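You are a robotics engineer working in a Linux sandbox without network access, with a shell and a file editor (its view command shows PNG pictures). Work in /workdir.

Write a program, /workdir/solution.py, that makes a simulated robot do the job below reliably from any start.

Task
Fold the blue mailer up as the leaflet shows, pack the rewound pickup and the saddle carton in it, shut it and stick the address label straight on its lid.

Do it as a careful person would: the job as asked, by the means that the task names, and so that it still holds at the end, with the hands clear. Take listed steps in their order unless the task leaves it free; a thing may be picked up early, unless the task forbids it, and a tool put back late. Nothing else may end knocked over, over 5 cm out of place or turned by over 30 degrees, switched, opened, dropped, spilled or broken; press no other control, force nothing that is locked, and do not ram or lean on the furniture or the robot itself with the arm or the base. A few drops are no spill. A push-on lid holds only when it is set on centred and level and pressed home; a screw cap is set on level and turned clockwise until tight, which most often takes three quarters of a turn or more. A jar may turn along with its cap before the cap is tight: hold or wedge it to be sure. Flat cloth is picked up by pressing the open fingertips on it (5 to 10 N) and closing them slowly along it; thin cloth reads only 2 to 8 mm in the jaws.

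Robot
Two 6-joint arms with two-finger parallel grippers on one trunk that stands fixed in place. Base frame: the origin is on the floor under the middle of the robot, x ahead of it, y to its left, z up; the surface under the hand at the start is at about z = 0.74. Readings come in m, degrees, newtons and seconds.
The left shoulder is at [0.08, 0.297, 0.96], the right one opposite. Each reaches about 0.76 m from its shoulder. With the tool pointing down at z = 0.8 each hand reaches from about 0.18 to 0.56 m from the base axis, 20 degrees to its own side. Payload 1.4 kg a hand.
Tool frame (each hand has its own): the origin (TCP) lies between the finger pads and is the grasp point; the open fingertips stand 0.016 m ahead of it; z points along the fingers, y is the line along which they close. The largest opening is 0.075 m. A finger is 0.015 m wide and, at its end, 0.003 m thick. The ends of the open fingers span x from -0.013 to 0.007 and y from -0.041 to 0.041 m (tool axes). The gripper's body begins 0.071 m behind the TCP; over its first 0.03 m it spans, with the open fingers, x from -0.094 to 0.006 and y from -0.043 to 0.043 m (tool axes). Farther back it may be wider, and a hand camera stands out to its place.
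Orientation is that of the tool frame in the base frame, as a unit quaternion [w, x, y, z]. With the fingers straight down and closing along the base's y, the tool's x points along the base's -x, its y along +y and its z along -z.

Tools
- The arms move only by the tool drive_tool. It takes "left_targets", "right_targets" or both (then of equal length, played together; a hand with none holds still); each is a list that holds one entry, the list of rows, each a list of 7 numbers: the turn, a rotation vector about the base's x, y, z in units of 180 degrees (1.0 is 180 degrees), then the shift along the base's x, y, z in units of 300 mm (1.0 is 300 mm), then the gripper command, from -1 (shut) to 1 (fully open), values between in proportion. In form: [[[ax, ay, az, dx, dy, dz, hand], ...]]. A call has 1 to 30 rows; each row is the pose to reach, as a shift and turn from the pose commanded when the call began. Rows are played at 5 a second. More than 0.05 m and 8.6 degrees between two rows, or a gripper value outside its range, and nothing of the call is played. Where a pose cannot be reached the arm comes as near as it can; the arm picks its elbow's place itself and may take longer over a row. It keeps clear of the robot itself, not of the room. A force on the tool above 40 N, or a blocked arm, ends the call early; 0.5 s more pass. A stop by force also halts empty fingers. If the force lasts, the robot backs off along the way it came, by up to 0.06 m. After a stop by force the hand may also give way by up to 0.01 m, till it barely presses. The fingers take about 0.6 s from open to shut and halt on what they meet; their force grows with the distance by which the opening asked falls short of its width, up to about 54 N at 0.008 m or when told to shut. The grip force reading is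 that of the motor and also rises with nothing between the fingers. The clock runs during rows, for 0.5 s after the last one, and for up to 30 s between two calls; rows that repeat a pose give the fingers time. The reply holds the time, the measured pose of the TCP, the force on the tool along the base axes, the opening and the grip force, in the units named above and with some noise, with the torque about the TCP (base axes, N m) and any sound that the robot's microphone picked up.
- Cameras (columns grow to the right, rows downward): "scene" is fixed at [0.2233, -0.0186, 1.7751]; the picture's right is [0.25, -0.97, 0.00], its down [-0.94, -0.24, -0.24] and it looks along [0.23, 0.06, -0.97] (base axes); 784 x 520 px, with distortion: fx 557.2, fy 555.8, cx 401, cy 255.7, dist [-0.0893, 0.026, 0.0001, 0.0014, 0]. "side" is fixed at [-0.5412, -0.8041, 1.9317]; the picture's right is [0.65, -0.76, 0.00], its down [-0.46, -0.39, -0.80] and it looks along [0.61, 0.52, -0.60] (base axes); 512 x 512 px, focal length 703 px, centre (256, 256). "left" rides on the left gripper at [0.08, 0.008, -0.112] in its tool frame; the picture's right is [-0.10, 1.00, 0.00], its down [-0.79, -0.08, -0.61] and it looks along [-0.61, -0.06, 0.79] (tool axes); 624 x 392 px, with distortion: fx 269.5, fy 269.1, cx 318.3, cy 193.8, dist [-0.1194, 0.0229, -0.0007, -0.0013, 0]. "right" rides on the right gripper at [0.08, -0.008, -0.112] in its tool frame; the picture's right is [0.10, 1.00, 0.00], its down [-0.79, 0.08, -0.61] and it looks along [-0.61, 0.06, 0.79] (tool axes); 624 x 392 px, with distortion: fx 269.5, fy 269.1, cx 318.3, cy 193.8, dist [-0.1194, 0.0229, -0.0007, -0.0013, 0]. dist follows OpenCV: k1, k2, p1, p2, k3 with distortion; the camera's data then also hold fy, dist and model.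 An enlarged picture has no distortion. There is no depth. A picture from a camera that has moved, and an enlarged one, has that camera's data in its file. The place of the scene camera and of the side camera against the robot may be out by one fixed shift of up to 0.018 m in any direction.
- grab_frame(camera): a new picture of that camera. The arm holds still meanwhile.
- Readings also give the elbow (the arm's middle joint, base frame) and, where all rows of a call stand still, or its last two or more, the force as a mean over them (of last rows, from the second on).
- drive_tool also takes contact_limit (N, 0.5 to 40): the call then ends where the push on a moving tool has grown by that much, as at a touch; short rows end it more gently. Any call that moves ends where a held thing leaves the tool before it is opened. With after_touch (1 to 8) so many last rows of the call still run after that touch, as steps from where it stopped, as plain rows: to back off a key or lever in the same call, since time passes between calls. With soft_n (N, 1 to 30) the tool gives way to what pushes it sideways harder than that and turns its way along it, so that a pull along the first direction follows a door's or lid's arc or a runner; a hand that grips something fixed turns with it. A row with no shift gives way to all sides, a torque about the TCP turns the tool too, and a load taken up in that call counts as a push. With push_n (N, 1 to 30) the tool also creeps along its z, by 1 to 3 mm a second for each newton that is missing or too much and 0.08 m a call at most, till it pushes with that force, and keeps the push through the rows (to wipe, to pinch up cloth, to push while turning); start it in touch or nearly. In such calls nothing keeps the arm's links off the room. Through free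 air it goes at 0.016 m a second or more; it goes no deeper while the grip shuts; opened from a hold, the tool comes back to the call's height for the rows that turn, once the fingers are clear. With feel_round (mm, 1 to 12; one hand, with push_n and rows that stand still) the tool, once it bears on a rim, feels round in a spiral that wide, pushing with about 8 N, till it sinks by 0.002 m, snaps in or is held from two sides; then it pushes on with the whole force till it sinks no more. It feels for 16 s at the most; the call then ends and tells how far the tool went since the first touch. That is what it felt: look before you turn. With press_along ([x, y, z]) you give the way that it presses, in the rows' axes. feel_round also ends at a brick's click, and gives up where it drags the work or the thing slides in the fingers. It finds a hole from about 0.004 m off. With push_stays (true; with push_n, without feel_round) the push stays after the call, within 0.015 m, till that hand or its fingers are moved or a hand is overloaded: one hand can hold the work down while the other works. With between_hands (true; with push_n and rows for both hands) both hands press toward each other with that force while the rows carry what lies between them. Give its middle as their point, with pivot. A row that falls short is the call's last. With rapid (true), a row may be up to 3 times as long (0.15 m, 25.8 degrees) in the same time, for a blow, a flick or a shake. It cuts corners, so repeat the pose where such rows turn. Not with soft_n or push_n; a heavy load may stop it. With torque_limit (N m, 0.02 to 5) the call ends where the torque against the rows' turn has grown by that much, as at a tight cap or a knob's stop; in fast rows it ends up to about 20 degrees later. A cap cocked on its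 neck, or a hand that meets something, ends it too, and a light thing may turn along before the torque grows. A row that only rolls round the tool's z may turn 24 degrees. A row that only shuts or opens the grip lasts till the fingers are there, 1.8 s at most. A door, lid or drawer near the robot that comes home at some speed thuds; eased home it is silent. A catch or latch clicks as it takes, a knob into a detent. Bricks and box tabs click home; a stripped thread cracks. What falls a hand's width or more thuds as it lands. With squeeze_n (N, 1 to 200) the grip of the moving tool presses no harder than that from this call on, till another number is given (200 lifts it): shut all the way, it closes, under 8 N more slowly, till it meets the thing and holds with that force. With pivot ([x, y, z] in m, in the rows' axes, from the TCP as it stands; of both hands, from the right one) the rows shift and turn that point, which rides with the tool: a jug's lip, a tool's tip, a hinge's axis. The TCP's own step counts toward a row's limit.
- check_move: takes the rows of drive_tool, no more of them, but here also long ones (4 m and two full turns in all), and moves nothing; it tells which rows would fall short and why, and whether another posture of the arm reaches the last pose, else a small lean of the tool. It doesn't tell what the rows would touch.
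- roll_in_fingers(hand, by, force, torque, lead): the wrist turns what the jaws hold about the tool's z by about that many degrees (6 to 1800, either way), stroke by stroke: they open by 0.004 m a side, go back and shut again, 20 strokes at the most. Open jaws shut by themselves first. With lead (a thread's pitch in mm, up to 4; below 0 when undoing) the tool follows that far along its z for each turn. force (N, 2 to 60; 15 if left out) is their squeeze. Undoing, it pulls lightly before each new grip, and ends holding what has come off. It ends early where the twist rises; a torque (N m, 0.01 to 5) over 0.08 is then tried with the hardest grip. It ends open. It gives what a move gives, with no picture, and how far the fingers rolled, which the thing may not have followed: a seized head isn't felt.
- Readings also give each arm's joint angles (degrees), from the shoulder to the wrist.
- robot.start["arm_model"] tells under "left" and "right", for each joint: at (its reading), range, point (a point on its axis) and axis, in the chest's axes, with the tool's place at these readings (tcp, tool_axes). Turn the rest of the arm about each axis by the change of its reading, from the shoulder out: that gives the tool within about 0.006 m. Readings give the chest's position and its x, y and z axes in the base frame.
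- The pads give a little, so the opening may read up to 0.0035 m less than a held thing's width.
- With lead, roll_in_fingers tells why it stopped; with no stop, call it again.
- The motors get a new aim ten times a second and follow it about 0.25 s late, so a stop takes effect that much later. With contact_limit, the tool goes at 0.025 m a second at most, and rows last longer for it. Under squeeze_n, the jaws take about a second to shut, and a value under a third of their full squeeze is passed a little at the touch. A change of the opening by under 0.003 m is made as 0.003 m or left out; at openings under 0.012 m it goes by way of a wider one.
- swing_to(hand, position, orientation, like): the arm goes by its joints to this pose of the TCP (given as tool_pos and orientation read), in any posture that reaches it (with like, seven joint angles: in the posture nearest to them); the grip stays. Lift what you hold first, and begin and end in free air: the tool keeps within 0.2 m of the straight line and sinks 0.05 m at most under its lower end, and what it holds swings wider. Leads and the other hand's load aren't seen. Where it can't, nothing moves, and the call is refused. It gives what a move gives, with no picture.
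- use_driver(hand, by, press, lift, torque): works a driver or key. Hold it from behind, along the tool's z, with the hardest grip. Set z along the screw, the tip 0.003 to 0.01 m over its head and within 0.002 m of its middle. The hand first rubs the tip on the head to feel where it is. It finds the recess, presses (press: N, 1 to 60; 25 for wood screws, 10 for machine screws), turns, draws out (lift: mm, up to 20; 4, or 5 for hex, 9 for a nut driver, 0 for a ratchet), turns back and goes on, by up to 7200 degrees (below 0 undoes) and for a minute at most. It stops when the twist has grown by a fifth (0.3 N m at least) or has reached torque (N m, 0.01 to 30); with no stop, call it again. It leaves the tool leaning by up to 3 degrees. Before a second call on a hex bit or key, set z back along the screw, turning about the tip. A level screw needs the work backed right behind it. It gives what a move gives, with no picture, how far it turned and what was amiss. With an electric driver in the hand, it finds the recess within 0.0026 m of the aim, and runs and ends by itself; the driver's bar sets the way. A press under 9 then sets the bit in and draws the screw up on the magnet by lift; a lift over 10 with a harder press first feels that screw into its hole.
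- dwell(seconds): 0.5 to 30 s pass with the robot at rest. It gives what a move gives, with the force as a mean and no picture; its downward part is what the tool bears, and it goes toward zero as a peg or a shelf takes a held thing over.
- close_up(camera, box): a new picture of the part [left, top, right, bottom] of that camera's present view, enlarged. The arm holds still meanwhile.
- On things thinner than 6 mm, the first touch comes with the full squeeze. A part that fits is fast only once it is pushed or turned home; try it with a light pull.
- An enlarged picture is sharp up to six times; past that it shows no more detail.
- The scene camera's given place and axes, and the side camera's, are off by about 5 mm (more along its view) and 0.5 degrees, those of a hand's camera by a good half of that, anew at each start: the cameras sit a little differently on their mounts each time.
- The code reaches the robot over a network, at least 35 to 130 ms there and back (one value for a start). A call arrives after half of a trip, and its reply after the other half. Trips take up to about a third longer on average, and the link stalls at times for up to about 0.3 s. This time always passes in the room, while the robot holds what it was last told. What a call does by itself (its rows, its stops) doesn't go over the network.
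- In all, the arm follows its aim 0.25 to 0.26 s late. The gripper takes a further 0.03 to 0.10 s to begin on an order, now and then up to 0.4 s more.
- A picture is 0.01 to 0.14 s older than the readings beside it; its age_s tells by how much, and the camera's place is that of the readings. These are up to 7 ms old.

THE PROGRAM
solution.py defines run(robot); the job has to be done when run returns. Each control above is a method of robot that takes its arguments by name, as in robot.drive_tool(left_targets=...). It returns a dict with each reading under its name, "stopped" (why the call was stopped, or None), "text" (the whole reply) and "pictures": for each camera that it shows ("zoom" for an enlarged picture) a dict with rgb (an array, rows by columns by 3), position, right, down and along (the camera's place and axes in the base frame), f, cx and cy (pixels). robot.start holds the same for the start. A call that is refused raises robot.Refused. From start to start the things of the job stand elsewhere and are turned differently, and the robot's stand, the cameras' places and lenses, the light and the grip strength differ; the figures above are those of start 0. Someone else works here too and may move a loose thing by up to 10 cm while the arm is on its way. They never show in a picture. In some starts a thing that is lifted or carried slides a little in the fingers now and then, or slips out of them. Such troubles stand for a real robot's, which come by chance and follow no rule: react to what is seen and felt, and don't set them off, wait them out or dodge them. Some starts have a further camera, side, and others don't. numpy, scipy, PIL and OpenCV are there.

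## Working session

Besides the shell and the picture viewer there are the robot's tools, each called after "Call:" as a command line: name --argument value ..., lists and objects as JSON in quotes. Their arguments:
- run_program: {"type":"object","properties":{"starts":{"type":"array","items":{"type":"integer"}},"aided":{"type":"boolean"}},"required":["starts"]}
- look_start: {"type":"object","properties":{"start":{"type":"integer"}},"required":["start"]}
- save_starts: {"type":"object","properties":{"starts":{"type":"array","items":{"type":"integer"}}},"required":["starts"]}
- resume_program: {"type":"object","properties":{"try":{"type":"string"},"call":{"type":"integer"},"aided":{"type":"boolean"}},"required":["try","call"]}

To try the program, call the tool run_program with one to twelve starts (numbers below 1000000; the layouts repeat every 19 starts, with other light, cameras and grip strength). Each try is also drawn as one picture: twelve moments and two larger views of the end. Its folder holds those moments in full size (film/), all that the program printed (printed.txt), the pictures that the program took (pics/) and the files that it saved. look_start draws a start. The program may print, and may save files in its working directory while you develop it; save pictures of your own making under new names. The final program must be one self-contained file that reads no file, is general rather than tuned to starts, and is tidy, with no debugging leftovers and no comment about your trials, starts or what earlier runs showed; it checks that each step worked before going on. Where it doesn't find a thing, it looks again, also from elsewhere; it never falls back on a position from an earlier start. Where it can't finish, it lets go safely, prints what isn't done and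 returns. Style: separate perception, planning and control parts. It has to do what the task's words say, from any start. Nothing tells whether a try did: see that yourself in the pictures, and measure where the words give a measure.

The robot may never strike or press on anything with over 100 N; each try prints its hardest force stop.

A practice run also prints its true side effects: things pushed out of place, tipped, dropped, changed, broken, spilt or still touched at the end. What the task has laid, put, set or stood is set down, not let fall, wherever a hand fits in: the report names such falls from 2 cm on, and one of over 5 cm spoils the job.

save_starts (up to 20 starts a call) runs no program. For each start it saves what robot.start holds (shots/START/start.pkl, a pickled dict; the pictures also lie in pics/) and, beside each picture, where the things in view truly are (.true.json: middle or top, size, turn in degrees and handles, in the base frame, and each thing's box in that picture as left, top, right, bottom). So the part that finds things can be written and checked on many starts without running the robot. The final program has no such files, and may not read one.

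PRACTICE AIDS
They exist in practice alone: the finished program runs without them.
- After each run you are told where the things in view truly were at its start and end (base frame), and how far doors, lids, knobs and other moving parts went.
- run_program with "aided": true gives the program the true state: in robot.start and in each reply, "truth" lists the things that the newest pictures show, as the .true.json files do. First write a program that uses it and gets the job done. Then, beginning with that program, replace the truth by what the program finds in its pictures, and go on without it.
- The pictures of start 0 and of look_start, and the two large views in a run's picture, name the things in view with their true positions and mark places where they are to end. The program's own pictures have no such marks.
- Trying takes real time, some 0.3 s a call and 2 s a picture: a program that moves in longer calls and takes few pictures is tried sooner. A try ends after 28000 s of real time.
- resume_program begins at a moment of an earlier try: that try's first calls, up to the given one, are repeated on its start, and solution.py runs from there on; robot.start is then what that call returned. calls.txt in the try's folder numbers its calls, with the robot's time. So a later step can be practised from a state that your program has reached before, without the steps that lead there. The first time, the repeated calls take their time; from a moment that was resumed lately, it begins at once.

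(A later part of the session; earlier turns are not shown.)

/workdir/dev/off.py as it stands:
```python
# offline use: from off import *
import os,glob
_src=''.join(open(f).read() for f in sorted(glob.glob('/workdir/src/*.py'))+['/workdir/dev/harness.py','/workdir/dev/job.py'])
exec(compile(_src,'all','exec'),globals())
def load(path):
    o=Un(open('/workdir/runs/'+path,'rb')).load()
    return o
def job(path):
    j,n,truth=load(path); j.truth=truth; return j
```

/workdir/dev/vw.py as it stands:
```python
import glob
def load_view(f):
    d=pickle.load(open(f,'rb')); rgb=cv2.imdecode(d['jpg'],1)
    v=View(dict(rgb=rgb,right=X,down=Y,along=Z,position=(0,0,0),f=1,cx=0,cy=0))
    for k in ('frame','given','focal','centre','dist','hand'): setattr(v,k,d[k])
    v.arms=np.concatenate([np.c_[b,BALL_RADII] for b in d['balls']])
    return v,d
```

```bash
cd /workdir && sed -n '/===== fold_flaps/,$p' runs/084_start7/log.txt | cut -c1-200 | head -90
```

```text
===== fold_flaps
cost 4.5
WAY right edge_hold_stroke['lid',0,(59,155),70,-52,-1,3] (365,132,-69) 52@-1c-179
[297] seen r d[1,4,0]y0 
[298] 4/4 r[60,51,110] e[1,1,6] F[1,0,1] o2.2 M[0,4]y0t0 
[299] 1/1 r[60,51,109] e[1,1,4] F[1,1,5] o2.2 M[0,4]y-1t0 
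WAY left tuck_stroke[-10] (369,132,-69) 12@180c-134
[301] seen l d[4,4,0]y-1 
[302] 2/2 l[-11,54,197] e[-1,1,-1] F[1,3,2] o0.0 M[-2,0]y0t0 
[316] 4/4 l[-11,33,185] e[-1,17,-4] F[-1,2,-3] o0.0 M[-7,-12]y4t0 tuck=9/69
[317] UNSEEN l d[0,0,0]y-0 tuck=69?12!9
[318] seen s d[-9,-15,2]y4 tuck=106?11!9
CK 318 318
cost 2.6
WAY right edge_hold_stroke['front',89,(30,-93),42,38,-1,12] (356,134,-66) 38@-1c1
[322] seen r d[2,-3,-5]y1 tuck=4
[323] 4/4 r[31,-53,45] e[1,-1,2] F[1,1,1] o2.5 M[1,0]y-0t0 
[324] 1/1 r[32,-54,41] e[2,-2,-1] F[0,1,12] o2.5 M[1,1]y-0t0 
WAY left wing_stroke['left'] (355,130,-65) 36@150c-21 36@170c-25 48@180c-32 36@170c-25
[326] seen l d[1,-1,2]y-1 tuck=4
[327] 2/2 l[-111,54,104] e[-2,1,-1] F[-1,1,0] o0.0 M[0,1]y0t0 
[338] 4/4 l[-93,12,103] e[1,-1,0] F[0,-1,-1] o0.0 M[0,1]y-1t0 lw=88/88
[339] seen l d[-1,4,1]y0 tuck=4 lw=86
CK 339 339
cost 2.4
WAY left edge_hold_stroke['front',89,(-30,-93),42,0,1,12] (358,131,-65) 1@-90c180
[343] seen l d[1,0,0]y0 tuck=4 lw=87
[344] 4/4 l[-28,-51,44] e[2,1,1] F[1,1,1] o2.5 M[0,0]y-0t0 
[345] 1/1 l[-28,-53,44] e[2,0,1] F[0,0,12] o2.5 M[0,0]y-0t0 
WAY right wing_stroke['right'] (358,130,-65) 60@-10c-119 60@-20c-123 72@-30c-125 60@-30c-128
[347] seen r d[-1,-1,-1]y-0 tuck=4 lw=87
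[348] 2/2 r[110,55,103] e[1,0,-2] F[0,1,-1] o0.0 M[0,1]y-0t0 
[359] 4/4 r[91,13,108] e[-1,0,4] F[0,-3,0] o0.0 M[0,1]y-0t0 rw=85/88
[360] seen r d[2,2,0]y1 tuck=4 lw=89 rw=83
CK 360 360
CK fold_flaps 360
===== shut_lid
cost 0.8
WAY left shut_stroke[1,0,-1] (359,129,-64) 0@-180c-180 22@-90c180 36@-90c-180 0@-180c-180
[364] seen l d[0,4,-1]y-1 lw=89 rw=88
[365] 4/4 l[1,29,128] e[1,-1,-3] F[1,0,1] o41.4 M[-1,-1]y0t4 tuck=-1/125
[379] 2/2 l[-2,-55,81] e[-2,-1,-3] F[1,0,-2] o59.8 M[2,4]y5t0 rw=73/88 lid=-2/90
[380] seen l d[-2,2,3]y5 tuck=48?12 lw=90 rw=87!73
CK 380 380
WAY left press_stroke[0,90] (364,134,-60) 0@-180c-90
[382] seen l d[5,8,-1]y6 tuck=15?12!-1 lw=91 rw=81!73
[383] 1/1 l[6,-27,127] e[6,3,7] F[1,1,3] o0.0 M[1,5]y3t0 rw=73/81 lid=-3/91 tuck=-1/89
[384] 5/5 l[-2,-32,66] e[-2,-2,-3] F[1,0,0] o0.0 M[-1,9]y1t0 lid=-2/91
[385] 1/1 l[-1,-31,118] e[-1,-1,-3] F[-1,0,-2] o0.0 M[-1,9]y1t0 rw=73/81 lid=-2/91 tuck=-0/89
[386] seen l d[-1,8,0]y1 tuck=68?12!-0 lw=92!87 rw=80!73
CK 386 386
cost 0.8
WAY left shut_stroke[1,0,-1] (380,138,-53) 0@-180c-180 22@-90c-180 36@-90c-180 0@-180c-180
[389] seen l d[-4,8,0]y1 OFF[4,-8]y-1 tuck=92!-0 lw=92!87 rw=80!73
[390] 4/4 l[0,28,128] e[0,-2,-3] F[-1,0,2] o41.8 M[4,-6]y-1t5 rw=73/80 tuck=-1/125
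[403] 2/2 l[-1,-53,81] e[-1,1,-3] F[1,0,0] o60.8 M[3,-7]y-1t0 rw=68/80 lid=1/90
[404] seen l d[3,-5,0]y-0 tuck=20?12 lw=88 rw=80!68
CK 404 404
WAY left press_stroke[0,90] (382,142,-53) 0@-180c-90
[406] seen l d[1,-1,1]y-0 tuck=20?12!-1 lw=92!87 rw=76!68
[407] 1/1 l[-2,-32,120] e[-2,-2,0] F[0,0,0] o0.0 M[0,0]y0t0 lw=87/92 rw=68/76 lid=-4/91 tuck=-1/89
[408] 5/5 l[-2,-32,66] e[-2,-2,-4] F[0,0,-2] o0.0 M[-1,9]y0t0 lw=87/92 lid=-2/91
[409] 1/1 l[-2,-31,117] e[-2,-1,-3] F[-1,0,0] o0.0 M[-1,9]y0t0 lw=87/92 rw=68/76 lid=-2/91 tuck=-1/89
[410] seen l d[-1,7,0]y-0 tuck=68?12!-1 lw=92!87 rw=75!68
CK 410 410
cost 0.8
WAY left shut_stroke[1,0,-1] (387,145,-53) 0@-180c-180 22@-90c-180 36@-90c180 0@-180c-180
[413] seen l d[-4,8,0]y1 OFF[4,-7]y-0 tuck=90!-1 lw=92!87 rw=74!68
[414] 4/4 l[0,29,129] e[0,-1,-3] F[0,0,2] o40.7 M[5,-7]y-0t5 rw=68/74 tuck=-1/125
[426] 2/2 l[-1,-54,81] e[-1,0,-3] F[1,0,-2] o60.1 M[4,-9]y-0t0 rw=68/74 lid=0/90
[427] seen l d[3,-9,0]y-0 tuck=19?12 lw=88 rw=75!68
CK 427 427
WAY left press_stroke[0,90] (386,146,-53) 0@-180c-90
[429] seen l d[0,0,0]y-0 tuck=19?12!-1 lw=92!87 rw=75!68
[430] 1/1 l[-1,-32,122] e[-1,-2,1] F[-2,-1,0] o0.0 M[0,0]y0t0 lw=87/92 rw=68/75 lid=-4/91 tuck=-1/89
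[431] 5/5 l[-2,-31,67] e[-2,-1,-3] F[-1,0,-2] o0.0 M[-1,8]y0t0 lw=87/92 lid=-2/91
[432] 1/1 l[-1,-31,117] e[-1,-1,-3] F[-5,-4,-2] o0.0 M[-1,8]y0t0 lw=87/92 rw=68/75 lid=-1/91 tuck=-1/89
[433] seen l d[0,7,0]y-1 tuck=68?12!-1 lw=92!87 rw=75!68
CK 433 433
cost 0.8
WAY left shut_stroke[1,0,-1] (391,149,-54) 0@-180c-180 22@-90c-180 36@-90c-180 0@-180c-180
[436] seen l d[-5,8,0]y1 OFF[5,-8]y-0 tuck=90!-1 lw=92!87 rw=75!68
[437] 4/4 l[0,29,128] e[0,-1,-3] F[0,1,0] o41.0 M[4,-6]y-0t5 lw=87/92 rw=68/75 tuck=-1/125
[449] 2/2 l[-2,-54,80] e[-2,0,-4] F[0,1,-1] o59.8 M[5,-8]y-0t0 lw=87/92 rw=68/75 lid=-1/90
[450] seen l d[4,-7,-1]y-0 tuck=19?12 lw=87 rw=75!68
CK 450 450
WAY left press_stroke[0,90] (392,151,-53) 0@-180c-90
[452] seen l d[0,0,0]y-0 tuck=19?12!-1 lw=92!87 rw=75!68
[453] 1/1 l[-1,-32,121] e[-1,-2,1] F[-1,-2,0] o0.0 M[0,0]y0t0 lw=87/92 rw=68/75 lid=-3/91 tuck=-1/89
[454] 5/5 l[-1,-32,66] e[-1,-2,-3] F[1,0,-1] o0.0 M[-1,7]y0t0 lw=87/92 lid=-2/91
```

```bash
cd /workdir && sed -n '/===== pack/,$p' runs/084_start3/log.txt | cut -c1-200 | head -75; echo; sed -n '/===== pack/,$p' runs/084_start12/log.txt | cut -c1-200 | head -80
```

```text
===== pack
cost inf
l ['carton', -14, 0] 12 1=lw:-27b138 2=lw:-28b138 3=lw:-28b138 4=lw:-27b138
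WAY left strokes[] (420,13,-77)->(420,0,-50) 22@-178c180 22@-169c-171 22@-160c-163 22@-151c-154
[277] seen l d[0,5,-1]y1 
[278] 4/4 l[-33,-53,42] e[-3,-1,-1] F[-1,-1,0] o2.5 M[-1,-2]y1t0 
[279] 4/4 l[7,-68,42] e[-2,0,-1] F[-3,-1,0] o2.5 M[0,1]y1t0 
[280] 4/4 l[-47,-52,77] e[-1,0,-5] F[3,1,-1] o44.3 M[0,1]y1t0 
[281] seen l d[0,2,1]y1 
CK 281 281
transfer carton left (-14, 0)
[283] spot carton left True [560. 121.] 0 d [ 0.  -1.5] true [556, 120, 748] 0 t0
[284] 4/4 l[-3,185,5] e[-2,2,0] F[0,0,1] o36.4 M[0,0]y-0t0 
[285] 1/1 l[-7,182,18] e[-6,-1,-9] F[-1,0,-2] o36.4 M[0,0]y-0t0 
[286] 4/4 l[-5,183,52] e[-4,0,-8] F[-1,1,-1] o72.4 M[0,0]y-0t0 
Trying again to pack the carton: the carton was not where it had been.
[290] seen s d[-1,-3,-1]y-0 
cost inf
l ['carton', 0, 0] 12 2=lw:-18b138 3=lw:-18b138
WAY left strokes[] (419,-0,-50)->(440,-40,-50) 22@-178c180 22@-178c179
[292] seen l d[1,5,0]y1 
[293] 4/4 l[-32,-52,42] e[-2,0,-1] F[-2,-1,0] o2.5 M[0,0]y-0t0 
[294] 2/2 l[7,-64,41] e[-4,2,0] F[-4,0,1] o2.5 M[-3,5]y1t0 
[295] 4/4 l[-47,-51,76] e[-1,1,-6] F[3,0,0] o43.9 M[-3,5]y1t0 
[296] seen l d[-4,3,1]y1 
CK 296 296
transfer carton left (-14, 0)
[298] spot carton left True [484.3 133. ] 1 d [4.5 2.2] true [477, 130, 748] 0 t0
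[299] 4/4 l[-98,144,6] e[0,0,0] F[-2,-1,1] o42.8 M[0,1]y-0t0 
[300] 1/1 l[-103,141,18] e[-5,-2,-10] F[0,0,-1] o42.8 M[0,1]y-0t0 
[302] seen l d[1,2,-2]y-1 
[303] 4/4 l[0,16,17] e[0,-1,3] F[3,-1,3] o42.8 M[0,-1]y1t0 
[304] 1/1 l[0,17,16] e[0,0,1] F[1,0,1] o47.9 M[0,-1]y1t0 
[305] 2/2 l[-2,18,83] e[-2,1,-7] F[1,0,-1] o47.9 M[0,-1]y1t0 
moved carton -> [457.1 -22.1] -50 True
CK 305 305
cost 3.4
transfer pickup left (14, 180)
[308] spot pickup left True [577.5 196.8] -180 d [-2.5 -0.7] true [570, 193, 748] 180 t0
[309] 4/4 l[-92,253,7] e[-1,1,-1] F[0,0,0] o18.0 M[0,-1]y1t0 
[310] 1/1 l[-96,249,17] e[-6,-3,-12] F[-1,0,-2] o18.0 M[0,-1]y1t0 
[313] seen l d[0,1,1]y1 
[314] 4/4 l[-2,-16,11] e[-2,0,2] F[-2,-1,2] o18.0 M[0,-1]y-0t0 
[315] 1/1 l[-2,-16,11] e[-2,0,1] F[0,0,1] o23.4 M[0,-1]y-0t0 
[316] 2/2 l[-4,-15,78] e[-4,0,-6] F[-2,0,-1] o23.4 M[0,-1]y-0t0 
moved pickup -> [431.7 -43.9] 131 True
CK 316 316
CK pack 316
===== fold_flaps
cost inf
l [-10] 13 0.5
WAY left strokes[] (443,-34,-49)->(360,-60,-80) 22@-178c180 22@175c172 22@167c164 22@151c149
[318] seen l d[0,-2,2]y0 
[319] 4/4 l[-32,-51,42] e[-2,1,-1] F[-1,0,1] o2.5 M[-1,3]y1t0 
[320] 5/5 l[-82,-100,43] e[5,6,2] F[3,0,2] o2.5 M[1,13]y2t2 
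[321] 4/4 l[-47,-52,79] e[-1,0,-3] F[-3,-1,0] o43.9 M[1,12]y2t0 
[322] seen l d[0,14,0]y3 
CK 322 322
WAY left edge_hold_stroke['lid',0,(-59,155),70,74,-1,3] (374,-58,-77) 74@-180c177
[324] seen l d[0,0,0]y-2 
[325] 4/4 l[-62,49,105] e[-3,-1,0] F[-1,-2,2] o2.2 M[0,0]y1t0 
[326] 1/1 l[-63,49,104] e[-4,-1,-1] F[-1,0,4] o2.2 M[0,0]y1t0 
WAY right tuck_stroke[10] (374,-58,-79) 12@-45c-91
[328] seen r d[-1,0,1]y-0 
[329] 2/2 r[12,54,197] e[2,1,-2] F[-2,4,1] o0.0 M[1,0]y0t0 
[345] 4/4 r[13,25,187] e[3,11,-1] F[2,0,-3] o0.0 M[2,-23]y-6t0 tuck=7/69
[346] UNSEEN r d[0,0,0]y-0 tuck=69?12!7
[347] seen s d[2,-28,-1]y-5 tuck=70!7
CK 347 347
cost 2.3
WAY right edge_hold_stroke['front',89,(30,-93),42,22,-1,12] (346,-64,-84) 22@-2c0
[350] UNSEEN r d[0,0,0]y-0 lid=0!11 tuck=70!2
[351] UNSEEN s d[0,0,0]y-0 lid=0!10 tuck=70!2
Trying again to fold the left wing: the mailer is not as expected.
[357] UNSEEN s d[0,0,0]y-0 lid=0!6 tuck=70!2

===== pack
cost 9.2
l ['carton', 0, 180] 12 9.2
WAY left strokes[] (413,84,-82)->(380,80,-80) 22@-175c179 22@-174c-179
[354] seen l d[2,4,-3]y2 
[355] 4/4 l[-36,-59,40] e[-6,-6,-3] F[0,1,0] o2.6 M[-1,-3]y1t4 
[356] 2/2 l[-40,-93,39] e[-5,-2,-4] F[1,1,1] o2.6 M[1,2]y0t5 
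[357] 4/4 l[-54,-62,74] e[-8,-9,-8] F[1,-1,-2] o43.6 M[1,-1]y0t0 
[358] seen l d[0,0,-1]y2 
CK 358 358
transfer carton left (14, 180)
[360] spot carton left True [478.6 222.8] 180 d [-1.4 -2.2] true [467, 237, 748] -178 t0
[361] 4/4 l[-128,117,2] e[-9,-9,-5] F[0,-1,0] o43.4 M[1,-1]y-1t0 
[362] 1/1 l[-129,115,18] e[-9,-10,-11] F[-1,1,-1] o43.4 M[1,-1]y-1t0 
[365] UNSEEN l d[0,0,0]y0 
[366] 4/4 l[-4,11,14] e[-4,-6,1] F[0,0,3] o43.2 M[1,-2]y-1t1 
[367] 1/1 l[-4,14,16] e[-4,-3,1] F[0,-1,2] o48.0 M[0,-3]y-1t0 
[368] 2/2 l[-10,8,82] e[-10,-9,-8] F[-2,0,-1] o48.1 M[0,-4]y-1t0 
moved carton -> [398.6  84.2] 102 True
CK 368 368
cost 7.0
transfer pickup left (-14, 0)
[370] spot pickup left True [578.4 240.7] 0 d [-1.6  0.7] true [565, 255, 748] 1 t0
[371] 4/4 l[-124,218,3] e[-7,-9,-4] F[1,0,1] o18.5 M[0,-4]y-1t0 
[372] 1/1 l[-126,214,16] e[-9,-13,-13] F[1,4,-2] o18.3 M[0,-4]y-1t0 
[375] UNSEEN l d[0,0,0]y0 
[376] 4/4 l[-3,-17,10] e[-3,-4,2] F[0,-1,1] o18.3 M[0,-6]y0t0 
[377] 1/1 l[-3,-16,11] e[-3,-3,1] F[2,2,2] o22.5 M[-1,-5]y1t0 
[378] 2/2 l[-10,-22,77] e[-10,-8,-8] F[0,1,-1] o22.6 M[-3,-7]y1t0 
moved pickup -> [367.2  77.8] -78 True
CK 378 378
CK pack 378
===== fold_flaps
cost 3.2
WAY left edge_hold_stroke['lid',0,(-59,155),70,52,1,3] (380,80,-78) 52@-179c-1
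[380] seen l d[-1,-7,0]y0 
[381] 4/4 l[-66,42,100] e[-7,-8,-5] F[-1,0,1] o2.2 M[-2,-8]y1t0 
[382] 1/1 l[-67,42,99] e[-8,-8,-6] F[0,2,4] o2.2 M[-2,-8]y1t0 
WAY right tuck_stroke[10] (372,80,-78) 24@-30c-155 12@-45c-157
[384] seen r d[-5,-8,2]y-1 
[385] 2/2 r[12,55,194] e[2,0,-5] F[-1,4,1] o0.0 M[1,0]y0t0 
[401] 4/4 r[16,25,185] e[6,9,-3] F[1,0,0] o0.0 M[1,-13]y-5t0 tuck=17/69
[402] seen r d[-1,-15,0]y-4 tuck=43!17
CK 402 402
cost 2.7
WAY left edge_hold_stroke['lid',1,(-59,155),70,52,1,3] (349,82,-83) 52@-178c-3
[405] seen l d[3,1,-2]y-0 lid=4 tuck=43!16
[406] 4/4 l[-67,41,101] e[-8,-8,-3] F[0,0,1] o2.2 M[-1,-6]y1t0 tuck=14/43
[407] 1/1 l[-67,41,101] e[-8,-8,-4] F[0,-1,5] o2.2 M[-1,-7]y0t0 tuck=14/43
WAY right tuck_stroke[10] (350,79,-84) 12@-45c-135
[409] seen r d[-3,-5,2]y-2 tuck=37!14 rw=5!0
[410] 2/2 r[12,35,193] e[2,6,-1] F[2,-1,-1] o0.0 M[1,-2]y-0t0 rw=0/5 tuck=17/37
[422] 4/4 r[15,24,185] e[5,6,-4] F[1,0,-1] o0.0 M[2,-15]y-5t0 rw=0/5 tuck=16/69
[423] seen r d[1,-15,1]y-5 tuck=74!16 rw=6!0
CK 423 423
cost 2.5
WAY right edge_hold_stroke['front',89,(30,-93),42,0,-1,12] (330,79,-90) 1@-90c0
[426] UNSEEN r d[0,0,0]y0 lid=0!69 tuck=74!10 lw=0!-13 rw=6!-15
[427] UNSEEN s d[0,0,0]y0 lid=0!69 tuck=74!10 lw=0!-12 rw=6!-13
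Trying again to fold the left wing: the mailer is not as expected.
  !![428] None ['left hand out of reach, approached as far as the arm can: row 10 (row 10: joint 4 at its end (1 is at the shoulder); short by 0.01 m and 0.0 degrees)']
[434] seen s d[14,-18,-2]y4 lid=15!41 tuck=74!11 rw=6
cost inf
l ['left'] 13 1.3
Trying again to fold the left wing: no place for the mailer where the card can be reached.
[436] seen s d[0,0,0]y-0 lid=15!41 tuck=74!11 rw=6
cost inf
l ['left'] 13 1.3
Trying again to fold the left wing: no place for the mailer where the card can be reached.
[438] seen s d[0,0,0]y-0 lid=15!41 tuck=74!11 rw=6
  File "solution.py", line 2491, in fold_flaps
    self.fold(f"{side} wing", 80, (functools.partial(wing_ways, side=side),), 4)
    ~~~~~~~~~^^^^^^^^^^^^^^^^^^^^^^^^^^^^^^^^^^^^^^^^^^^^^^^^^^^^^^^^^^^^^^^^^^^
  File "solution.py", line 2439, in fold
    self.achieve(f"fold the {name}", lambda: self.mailer.angles[name] > least, lambda: self.perform(self.way_for(*steps), seconds), tries)
    ~~~~~~~~~~~~^^^^^^^^^^^^^^^^^^^^^^^^^^^^^^^^^^^^^^^^^^^^^^^^^^^^^^^^^^^^^^^^^^^^^^^^^^^^^^^^^^^^^^^^^^^^^^^^^^^^^^^^^^^^^^^^^^^^^^^^^^
  File "solution.py", line 2333, in achieve
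    raise Trouble(f"could not {aim}")
<run_path>.Trouble: could not fold the left wing
```

```bash
cd /workdir && cat src/45_tracking.py && sed -n 1,158p src/20_things.py
```

```text
# ======================================================================================
# Perception: the mailer as it is being folded
# ======================================================================================

NAMES = list(PANELS)
MOST_AT_REST = {name: 106 if name.endswith(("ear", "inner", "wing", "tuck")) else 92 for name in PANELS}
MARK_PANEL, MARK_POINT, MARK_OUTWARD, MARK_CUT = (np.array(column) for column in zip(
    *((NAMES.index(name), *rest) for name, *rest in outline_marks(4))))
MARK_FLUTED = MARK_CUT & (np.abs(MARK_OUTWARD[:, 1]) > 0.5)


def carries(crease, name):
    """Whether a panel moves when a crease is bent."""
    return name is not None and (name == crease or carries(crease, PANELS[name].parent))


MARK_MOVED_BY = np.array([[carries(crease, name) for crease in NAMES] for name in NAMES])[MARK_PANEL]


def card_depths(mailer, eye, rays, names=PANELS):
    """How far each ray from an eye goes before it meets the card."""
    depths = np.full(len(rays), np.inf)
    for name in names:
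        frame = mailer.panel_frames()[name]
        start, ways = (eye - frame[:3, 3]) @ frame[:3, :3], rays @ frame[:3, :3]
        far = (CARD / 2 - start[2]) / (ways[:, 2] + 1e-9)
        inside = ((start[:2] + far[:, None] * ways[:, :2]) @ PANELS[name].normals.T < PANELS[name].limits).all(1)
        depths = np.where(inside & (far > 0), np.minimum(depths, far), depths)
    return depths


class Edges:
    """The mailer's edges that a camera should see, and the evidence for each to either side of it in the picture."""

    def __init__(self, view, mailer, spheres, reach, chosen=True):
        eye, marks = view.frame[:3, 3], np.flatnonzero(chosen & np.ones(len(MARK_CUT), bool))
        frames = np.array(list(mailer.panel_frames().values()))[MARK_PANEL[marks]]
        middle = (frames[:, :3, :3] @ MARK_POINT[marks, :, None])[..., 0] + frames[:, :3, 3]
        outward, up = (frames[:, :3, :3] @ MARK_OUTWARD[marks, :, None])[..., 0], frames[:, :3, 2]
        facing = np.sign(((eye - middle) * up).sum(1))[:, None] * up
        rim = (unit(eye - middle) * outward).sum(1)
        points = middle + facing * np.where(MARK_CUT[marks] & ~MARK_FLUTED[marks] & (rim > 0), -CARD / 2, CARD / 2)[:, None]
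        pixels, normals = edge_normals(view, points, outward - 0.02 * facing, np.cross(outward, up))
        depths, rays = np.linalg.norm(points - eye, axis=1), unit(points - eye)
        seen = view.shows(points, 4) & (rays @ view.frame[:3, 2] > 0.45) & (card_depths(mailer, eye, rays) > depths - 6)
        seen &= (np.abs((rays * up).sum(1)) > 0.06) & ~hidden_by(spheres, eye, rays, depths)
        bare = np.isinf(card_depths(mailer, eye, view.rays(pixels + 3 * normals)))
        stark = bare | (MARK_FLUTED[marks] & (rim * CARD * view.focal[0] / depths > 2))
        neighbours = np.array([mailer.angles[name] for name in NAMES])[MARK_PANEL[marks]]
        on_own_crease = (MARK_OUTWARD[marks] * np.array([PANELS[name].outward for name in NAMES])[MARK_PANEL[marks]]).sum(1) < -0.9
        seen &= stark | MARK_CUT[marks] | (on_own_crease & (neighbours > 20))
        self.marks, self.points, self.pixels, self.normals, self.stark = (a[seen] for a in (marks, points, pixels, normals, stark))
        self.offsets = np.arange(-int(reach), int(reach) + 0.1, 0.5)
        self.evidence = np.zeros((len(self.marks), len(self.offsets)))
        if len(self.marks):
            places = self.pixels[:, None] + self.normals[:, None] * np.arange(-int(reach) - 1.5, int(reach) + 1.6, 0.5)[:, None]
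            blue, shade = sample(view.blue, places), np.log(sample(view.smooth, places)[..., 2])
            (inside, outside), step = (blue[:, :-6], blue[:, 6:]), np.abs(shade[:, :-6] - shade[:, 6:])
            self.evidence = np.nan_to_num((inside > 0.12) * np.where(
                self.stark[:, None], np.clip((inside - outside) / 0.4 - 0.15, 0, 1.5) * (outside < 0.25),
                np.clip(step / 0.25 - 0.2, 0, 0.6) * (outside > 0.12))) ** 2

    def matches(self, width):
        """For each edge point, the likeliest offset of its picture within a width, and the trust in that."""
        weights = self.evidence * np.exp(-0.5 * (self.offsets / width) ** 2)
        total = weights.sum(1)
        return weights @ self.offsets / (total + 1e-9), total / (total + 0.7)

    def support(self, width):
        """How much speaks for these edges, less what their absence speaks against them."""
        return (self.matches(width)[1] - np.where(self.stark, 0.35, 0.1)).sum()


class Silhouette:
    """Rays through a picture near the mailer, each with what it tells: card (above 0) or none (below 0)."""

    def __init__(self, view, mailer, spheres):
        self.eye, middle = view.frame[:3, 3], mailer.point(0, 40, 30)
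        distance = np.linalg.norm(middle - self.eye)
        step = max(int(4 * view.focal[0] / distance), 2)
        rows, columns = np.mgrid[step // 2:view.size[1]:step, step // 2:view.size[0]:step].reshape(2, -1)
        rays, blue = view.rays(np.c_[columns, rows]), view.blue[rows, columns]
        signs = np.where(blue > 0.2, 1.0, np.where(blue < -0.1, -1.0, 0.0))
        keep = np.flatnonzero((signs != 0) & (np.linalg.norm(np.cross(rays, middle - self.eye), axis=1) < 260))
        keep = keep[(signs[keep] > 0) | ~hidden_by(spheres, self.eye, rays[keep], distance + 60)]
        self.rays, self.signs = rays[keep], 0.1 * signs[keep]

    def covered(self, mailer, names=PANELS):
        return np.isfinite(card_depths(mailer, self.eye, self.rays, names))

    def support(self, mailer):
        return self.signs @ self.covered(mailer)


def track_mailer(view, mailer, spheres, doubts, shift):
    """Fit the mailer's pose, as this camera has it, and its creases to a picture.

    The doubts tell by how many degrees each crease may be off, the shift by how far the whole may be."""
    spread = np.r_[shift, shift, 1.3, 0.6, 0.6, shift / 3, [doubts[name] for name in NAMES]]
    distance = np.linalg.norm(mailer.point(0, 0, 20) - view.frame[:3, 3])
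    guess, x = mailer, np.zeros(len(spread))
    for width in np.geomspace(max(1.2 * shift * view.focal[0] / distance, 3), 1.5, 14):
        edges = Edges(view, mailer, spheres, 2.5 * width + 1)
        offsets, trust = edges.matches(width)
        slopes = np.stack([((view.project(edges.points + way) - edges.pixels) * edges.normals).sum(1) for way in np.eye(3)], 1)
        frames = [guess.frame] * 3 + list(mailer.panel_frames().values())
        hinges = [(np.zeros(3), way) for way in np.eye(3)] + [(panel.hinge, panel.axis) for panel in PANELS.values()]
        turns = np.stack([(np.cross(frame[:3, :3] @ axis, edges.points - apply(frame, hinge)) * slopes).sum(1)
                          for frame, (hinge, axis) in zip(frames, hinges)], 1)
        turns[:, 3:] *= MARK_MOVED_BY[edges.marks]
        jacobian = np.c_[slopes @ guess.frame[:3, :3], np.radians(turns)]
        weighted = jacobian.T * trust / (2 + width) ** 2
        information = weighted @ jacobian + np.diag(spread ** -2.0)
        x += np.linalg.solve(information, weighted @ offsets - x / spread ** 2)
        mailer = Mailer(guess.frame @ small_motion(x), {name: guess.angles[name] + more for name, more in zip(NAMES, x[6:])})
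    return Sight(mailer, Edges(view, mailer, spheres, 5), np.sqrt(np.diag(np.linalg.inv(information))), x / spread)


class Sight:
    """The mailer as fitted to a picture, with how well it fits and how sure each crease's angle is."""

    def __init__(self, mailer, edges, errors, surprise):
        self.mailer, self.doubts = mailer, dict(zip(NAMES, errors[6:]))
        self.score = edges.support(1.5) - np.minimum(surprise ** 2, 9).sum() / 2
        matched = edges.matches(1.5)[1][edges.stark] > 0.3
        self.good = matched.sum() > 30 and matched.mean() > 0.65

    def levelled(self, about):
        """The mailer laid level again, turned about a point, with its creases within what is possible."""
        frame = self.mailer.frame
        axes = turn(Z, yaw_of(frame))
        angles = {name: np.clip(angle, 0, MOST_AT_REST[name]) for name, angle in self.mailer.angles.items()}
        return Mailer(pose(about - axes @ apply(inverse(frame), about), axes), angles)


def scan_crease(view, silhouette, mailer, spheres, name):
    """The angle of one crease that a picture supports best, wherever the crease is believed to be."""
    moved = [panel for panel in PANELS if carries(name, panel)]
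    rest, marks = silhouette.covered(mailer, set(PANELS) - set(moved)), MARK_MOVED_BY[:, NAMES.index(name)]

    def support(angle):
        state = mailer.folded({name: angle})
        return (Edges(view, state, spheres, 7, marks).support(2.5) + silhouette.signs @ (rest | silhouette.covered(state, moved))
                - abs(angle - mailer.angles[name]) / 20)

    return max(range(0, MOST_AT_REST[name] + 1, 4), key=support)


def see_mailer(view, mailer, spheres, doubts):
    """The best fit from several first guesses; creases that are much in doubt are searched all round."""
    def score(sight):
        return sight.score + silhouette.support(sight.mailer)

    silhouette = Silhouette(view, mailer, spheres)
    sight = max((track_mailer(view, mailer, spheres, doubts, shift) for shift in (4, 10)), key=score)
    if not sight.good:
        sight = max(sight, *(track_mailer(view, mailer.moved(mailer.frame @ flat_pose(*step, 0)), spheres, doubts, 12)
                             for step in itertools.product((-22, 0, 22), (-22, 0, 22), (-7, 7))), key=score)
    for name in [name for name in CREASES if doubts[name] > 9]:
        angle = scan_crease(view, silhouette, sight.mailer, spheres, name)
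        if abs(angle - sight.mailer.angles[name]) > 8:
            other = track_mailer(view, sight.mailer.folded({name: angle}), spheres, doubts, 4)
            sight = other if score(other) > score(sight) + 3 else sight
    return sight


# ======================================================================================
# Models of the things
# ======================================================================================

TABLE = 740.0
CARD = 2.6
HALF_WIDTH, HALF_DEPTH, WALL = 83.3, 51.5, 58.0
LID_END = 209.4
FULL_FOLD = 141.0
SIZES = {"pickup": (92, 19, 16), "carton": (72, 44, 17), "feeder": (120, 118, 75), "label": (60, 80, 0)}
ITEMS = ("carton", "pickup")
LID_TOP = 60.5
LABEL_ON_FEEDER, LABEL_ON_LID = (0, -42.7, 75), (22, 1, LID_TOP)
LEAFLET_SLOPE = 58.0


class Panel:
    """A flat piece of the blank: its outline there, and the crease that joins it to its parent."""

    def __init__(self, parent, hinge, outward, outline):
        self.parent = parent
        self.hinge = np.array([*hinge, CARD / 2])
        self.outward = np.array([*outward, 0.0])
        self.axis = np.cross(self.outward, Z)
        self.outline = np.array(outline, float)
        if cv2.contourArea(self.outline.astype(np.float32), oriented=True) < 0:
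            self.outline = self.outline[::-1]
        hull = cv2.convexHull(self.outline.astype(np.float32))[:, 0].astype(float)
        along = unit(np.roll(hull, -1, 0) - hull)
        self.normals = np.c_[along[:, 1], -along[:, 0]]
        self.limits = (self.normals * hull).sum(1)
        on_crease = np.abs((self.outline - hinge) @ outward) < 1
        self.stiffness = 0.021 * np.ptp(self.outline[on_crease] @ self.axis[:2]) if parent else 0.0


def cut_panels():
    def mirrored(half):
        return half + [(-x, y) for x, y in half[::-1] if x > 0.01]

    panels = {
        "base": Panel(None, (0, HALF_DEPTH), (0, -1), rectangle(-HALF_WIDTH, HALF_WIDTH, -HALF_DEPTH, HALF_DEPTH)),
        "front": Panel("base", (0, -HALF_DEPTH), (0, -1),
                       mirrored(arc((0, -109.6), 11, 90, 0, 5) + [(80, -109.6), (80, -HALF_DEPTH)])),
        "back": Panel("base", (0, HALF_DEPTH), (0, 1), rectangle(-80, 80, HALF_DEPTH, 109.4)),
        "lid": Panel("back", (0, 109.4), (0, 1), rectangle(-72.5, 72.5, 109.4, 209.4)),
        "tuck": Panel("lid", (0, 209.4), (0, 1), mirrored([(67.3, 209.4)] + arc((46.3, 240.3), 21, 0, 90, 5))),
    }
    ear = [(80, 55), (123.5, 55), (127.5, 59), (127.5, 92), (102, 106), (80, 107.3)]
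    wing = [(72.5, 112.5), (79, 113.5), (86, 116.5), (94.5, 122.3), (103, 130.5), (113, 143.5), (121, 155),
            (121, 185.5), (72.5, 202.5)]
    for name, s in SIDE.items():
        def add(part, parent, hinge_x, outline):
            panels[f"{name} {part}"] = Panel(parent, (s * hinge_x, 0), (s, 0), [(s * x, y) for x, y in outline])
        add("front ear", "front", 80, [(x, -y) for x, y in ear])
        add("back ear", "back", 80, ear)
        add("outer", "base", HALF_WIDTH, rectangle(HALF_WIDTH, 141.3, -52.9, 52.9))
        add("top", f"{name} outer", 141.3, rectangle(141.3, 148.1, -48.7, 48.7))
        add("inner", f"{name} top", 148.1, [(148.1, -48.4), (204.3, -45.8), (204.3, 45.8), (148.1, 48.4)])
        add("wing", "lid", 72, wing)
    return panels


PANELS = cut_panels()
CREASES = [name for name in PANELS if name != "base"]
EARS = {wall: [f"{side} {wall} ear" for side in SIDE] for wall in ("front", "back")}


class Mailer:
    """The mailer's place on the table and the angle of each crease; the base's angle tips it back over its rear edge."""

    def __init__(self, frame, angles=None):
        self.frame = frame
        self.angles = dict.fromkeys(PANELS, 0.0) | (angles or {})
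        self.frames = None

    def folded(self, angles):
        return Mailer(self.frame, self.angles | angles)

    def moved(self, frame):
        return Mailer(frame, self.angles)

    def panel_frames(self):
        """For each panel, the pose that takes its points from the flat blank to the room."""
        if self.frames is None:
            self.frames = {}
            for name, panel in PANELS.items():
                axes = turn(panel.axis, self.angles[name])
                self.frames[name] = self.frames.get(panel.parent, self.frame) @ pose(panel.hinge - axes @ panel.hinge, axes)
        return self.frames

    def point(self, x, y, z=0.0):
        return apply(self.frame, (x, y, z))

    def top(self):
        frames = self.panel_frames()
        return max((panel.outline @ frames[name][2, :2]).max() + frames[name][2, 3] for name, panel in PANELS.items()) + CARD

    def rise(self, name):
        """How high above the table the underside of a panel's free edge is."""
        panel = PANELS[name]
        edge = panel.outline[np.argmax(panel.outline @ panel.outward[:2])]
        return apply(self.panel_frames()[name], (*edge, 0))[2] - self.frame[2, 3]

    def direction(self, x, y, z=0.0):
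        return self.frame[:3, :3] @ (x, y, z)

    def torque(self, name, angle):
        """What it takes, in N mm, to bend a crease from where it rests to this angle."""
        return PANELS[name].stiffness * np.clip(angle - self.angles[name] + 3, 0, angle / 2 + 6)

    def sprung_back(self, angles, held=False):
        """The mailer after creases were bent to these angles and let go: they keep about half."""
        share = 0.58 if held else 0.52
        return self.folded({name: max(self.angles[name], share * angle - 3) for name, angle in angles.items()})

    def distances(self, points, names=PANELS, within=np.inf):
        """How far each point is from the nearest of these panels; exact up to the given distance."""
        frames = self.panel_frames()
        nearest = np.full(len(points), np.inf, points.dtype)
        for name in names:
            panel, frame = PANELS[name], frames[name].astype(points.dtype)
            above = np.abs(points @ frame[:3, 2] - frame[:3, 3] @ frame[:3, 2] - CARD / 2) - CARD / 2
            near = np.flatnonzero(above < within)
            flat = frame[:3, :2].T @ (points[near] - frame[:3, 3]).T
            beside = (panel.normals.astype(points.dtype) @ flat - panel.limits.astype(points.dtype)[:, None]).max(0)
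            nearest[near] = np.minimum(nearest[near], np.hypot(np.maximum(beside, 0), np.maximum(above[near], 0)))
        return nearest


class Block:
    """A box-shaped thing or obstacle; the frame's origin is its middle."""

    def __init__(self, frame, size):
        self.frame, self.size = frame, np.array(size, float)
        self.top = frame[2, 3] + np.abs(frame[2, :3]) @ self.size / 2

    def distances(self, points):
        frame = self.frame.astype(points.dtype)
        beyond = np.abs(frame[:3, :3].T @ (points - frame[:3, 3]).T) - self.size.astype(points.dtype)[:, None] / 2
        return np.sqrt((np.maximum(beyond, 0) ** 2).sum(0)) + np.minimum(beyond.max(0), 0)


def obstacle(name, frame):
    """The block that a thing fills, from its pose on the table."""
    if name == "leaflet":
        return Block(frame @ pose(axes=turn(X, LEAFLET_SLOPE)) @ pose((0, 151, -60)), (440, 302, 120))
    if name == "feeder":
        return Block(frame @ pose((0, -12, 37.5)), (120, 142, 75))
    return Block(frame @ pose((0, 0, SIZES[name][2] / 2)), SIZES[name])


def spheres_in(name, frame):
    """Spheres (x, y, z, radius) that roughly fill a thing that is to be packed."""
    length, width, height = SIZES[name]
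    middles = itertools.product(np.linspace(8 - length / 2, length / 2 - 8, 7), np.linspace(8 - width / 2, width / 2 - 8, 3), [height / 2])
    return np.c_[apply(frame, list(middles)), np.full(21, 12.0)]
```

```bash
cd /workdir && ls runs/084_start1/pics | sed -n '1p;$p'; ls runs/084_start1/pics | grep -E '^(38[0-9]|40[0-9]|41[0-9])' | grep png | tr '\n' ' '; ls runs/084_start1/film; ls runs/084_start1/views | tail -22 | tr '\n' ' '
```

```text
000_left.json
517_zoom.png
410_left.png 415_left.png 00_0s.png
01_13s.png
02_68s.png
03_93s.png
04_160s.png
05_309s.png
06_544s.png
07_676s.png
08_848s.png
09_1054s.png
10_1197s.png
11_1279s.png
386.pkl 403.pkl 405.pkl 409.pkl 411.pkl 419.pkl 420.pkl 422.pkl 423.pkl 426.pkl 432.pkl 433.pkl 436.pkl 442.pkl 443.pkl 446.pkl 452.pkl 453.pkl 456.pkl 462.pkl 463.pkl 466.pkl 
```

```bash
cd /workdir && cat dev/t8.py; cat dev/mont.py; grep -n -E '^ *(38[3-9]|39[0-9]|40[0-4])[ .:]' runs/084_start1/calls.txt | cut -c1-150 | head -30; ls runs/084_start1/pics | grep png | tail -50 | tr '\n' ' '
```

```text
# tracker evaluation: python3 dev/t8.py 'glob' [show list]
import sys; sys.path.insert(0,'/workdir/dev')
from off import *
exec(open('/workdir/dev/vw.py').read())
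def refit(f):
    v,d=load_view(f); j=Final.__new__(Final); j.mailer=m=Mailer(*d['guess']); j.doubts=dict(d['doubts']); j.fast=d['fast']; j.packed=d['packed']
    class R:
        def tip(s,h): return pose(v.frame[:3,3]+120*v.frame[:3,2])
    j.rig=R(); ok=j.fit(v,m); return v,d,j,ok
def draw(v,m,col,img):
    e=Edges(v,m,v.arms,1)
    for p in e.pixels: cv2.circle(img,tuple(int(x) for x in p+0.5),1,col,-1)
if __name__=='__main__':
    if sys.argv[1]=='show':
        ims=[]
        for n in sys.argv[2:]:
            r,s,c=n.split('/'); v,d,j,ok=refit(f'/workdir/runs/{r}_start{s}/views/{c}.pkl'); img=(255*(v.rgb/255)**0.7).astype(np.uint8)[:,:,::-1].copy(); raw=img.copy()
            draw(v,j.mailer,(0,0,255),img); ims.append(cv2.resize(img,(624,392)))
            print(n,ok,{SHORT[k]:f'{a:.0f}?{j.doubts[k]:.0f}!{d["angles"][k]:.0f}g{d["guess"][1][k]:.0f}?{d["doubts"][k]:.0f}' for k,a in j.mailer.angles.items() if abs(a-d['angles'][k])>5})
        ims+=[0*ims[0]]*(len(ims)%2); cv2.imwrite('/tmp/v.png',np.vstack([np.hstack(ims[i:i+2]) for i in range(0,len(ims),2)]))
    else:
        E=[]; t0=time.time()
        for f in sorted(sum((glob.glob(f'/workdir/runs/{g}/views/*.pkl') for g in sys.argv[1:]),[])):
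            v,d,j,ok=refit(f); A=j.mailer.angles; T=d['angles']; G=d['guess'][1]
            bad={SHORT[k]:f'{A[k]:.0f}?{j.doubts[k]:.0f}!{a:.0f}g{G[k]:.0f}' for k,a in T.items() if k in d['fresh'] and k not in j.fast and abs(a-A[k])>9 and 'top' not in k and 'inner' not in k and abs(a-A[k])>abs(a-G[k])-3 and abs(A[k]-G[k])>5}
            m=inverse(j.mailer.frame)@d['truth']; off=np.linalg.norm(m[:2,3])>8 or abs(yaw_of(m))>3
            E.append((bool(bad),not ok,off))
            if bad or not ok: print(f.split('/')[3].replace('_start','/')+f[-8:-4],(v.hand or 's')[0],'' if ok else 'UNSEEN',*[f'{k}={x}' for k,x in bad.items()],end=' | ')
        print('\nbad, unseen, off',np.sum(E,0),len(E),time.time()-t0)
import sys,cv2,numpy as np,os
out,cols,w=sys.argv[1],int(sys.argv[2]),int(sys.argv[3]); fs=sys.argv[4:]
ims=[]
for f in fs:
    im=cv2.imread(f)
    if im is None: print('missing',f); continue
    h=int(w*2/3); s=min(w/im.shape[1],h/im.shape[0]); im=cv2.resize(im,None,fx=s,fy=s,interpolation=cv2.INTER_AREA)
    g=float(os.environ.get('G',1))
    if g!=1: im=(255*(im/255.)**g).astype(np.uint8)
    c=np.zeros((h,w,3),np.uint8); c[:im.shape[0],:im.shape[1]]=im[:h,:w]
    cv2.putText(c,os.path.basename(f)[:-4],(5,18),0,0.6,(0,0,255),2); ims.append(c)
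while len(ims)%cols: ims.append(np.zeros_like(ims[0]))
cv2.imwrite(out,np.vstack([np.hstack(ims[i:i+cols]) for i in range(0,len(ims),cols)]))
383:383 1080.1 s drive_tool
384:384 1083.5 s drive_tool
385:385 1086.2 s drive_tool
386:386 1086.2 s grab_frame
387:387 1090.7 s drive_tool
388:388 1092.5 s drive_tool
389:389 1093.8 s drive_tool
390:390 1094.8 s drive_tool
391:391 1096.3 s drive_tool
392:392 1098.5 s drive_tool
393:393 1099.7 s drive_tool
394:394 1100.8 s drive_tool
395:395 1101.6 s drive_tool
396:396 1102.5 s drive_tool
397:397 1103.9 s drive_tool
398:398 1105.8 s drive_tool
399:399 1106.9 s drive_tool
400:400 1108.5 s drive_tool
401:401 1112.0 s dwell
402:402 1114.4 s drive_tool
403:403 1114.4 s grab_frame
404:404 1121.3 s drive_tool
312_left.png 317_left.png 319_left.png 323_right.png 344_right.png 348_left.png 353_left.png 359_left.png 364_left.png 371_left.png 375_right.png 390_right.png 394_right.png 398_left.png 410_left.png 415_left.png 420_right.png 432_right.png 436_left.png 454_left.png 456_left.png 459_scene.png 460_zoom.png 462_left.png 470_left.png 471_zoom.png 473_left.png 474_zoom.png 476_scene.png 477_zoom.png 479_right.png 483_right.png 484_zoom.png 486_scene.png 487_zoom.png 489_right.png 493_right.png 494_zoom.png 496_scene.png 497_zoom.png 499_right.png 503_right.png 504_zoom.png 506_scene.png 507_zoom.png 509_right.png 513_right.png 514_zoom.png 516_scene.png 517_zoom.png 
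```

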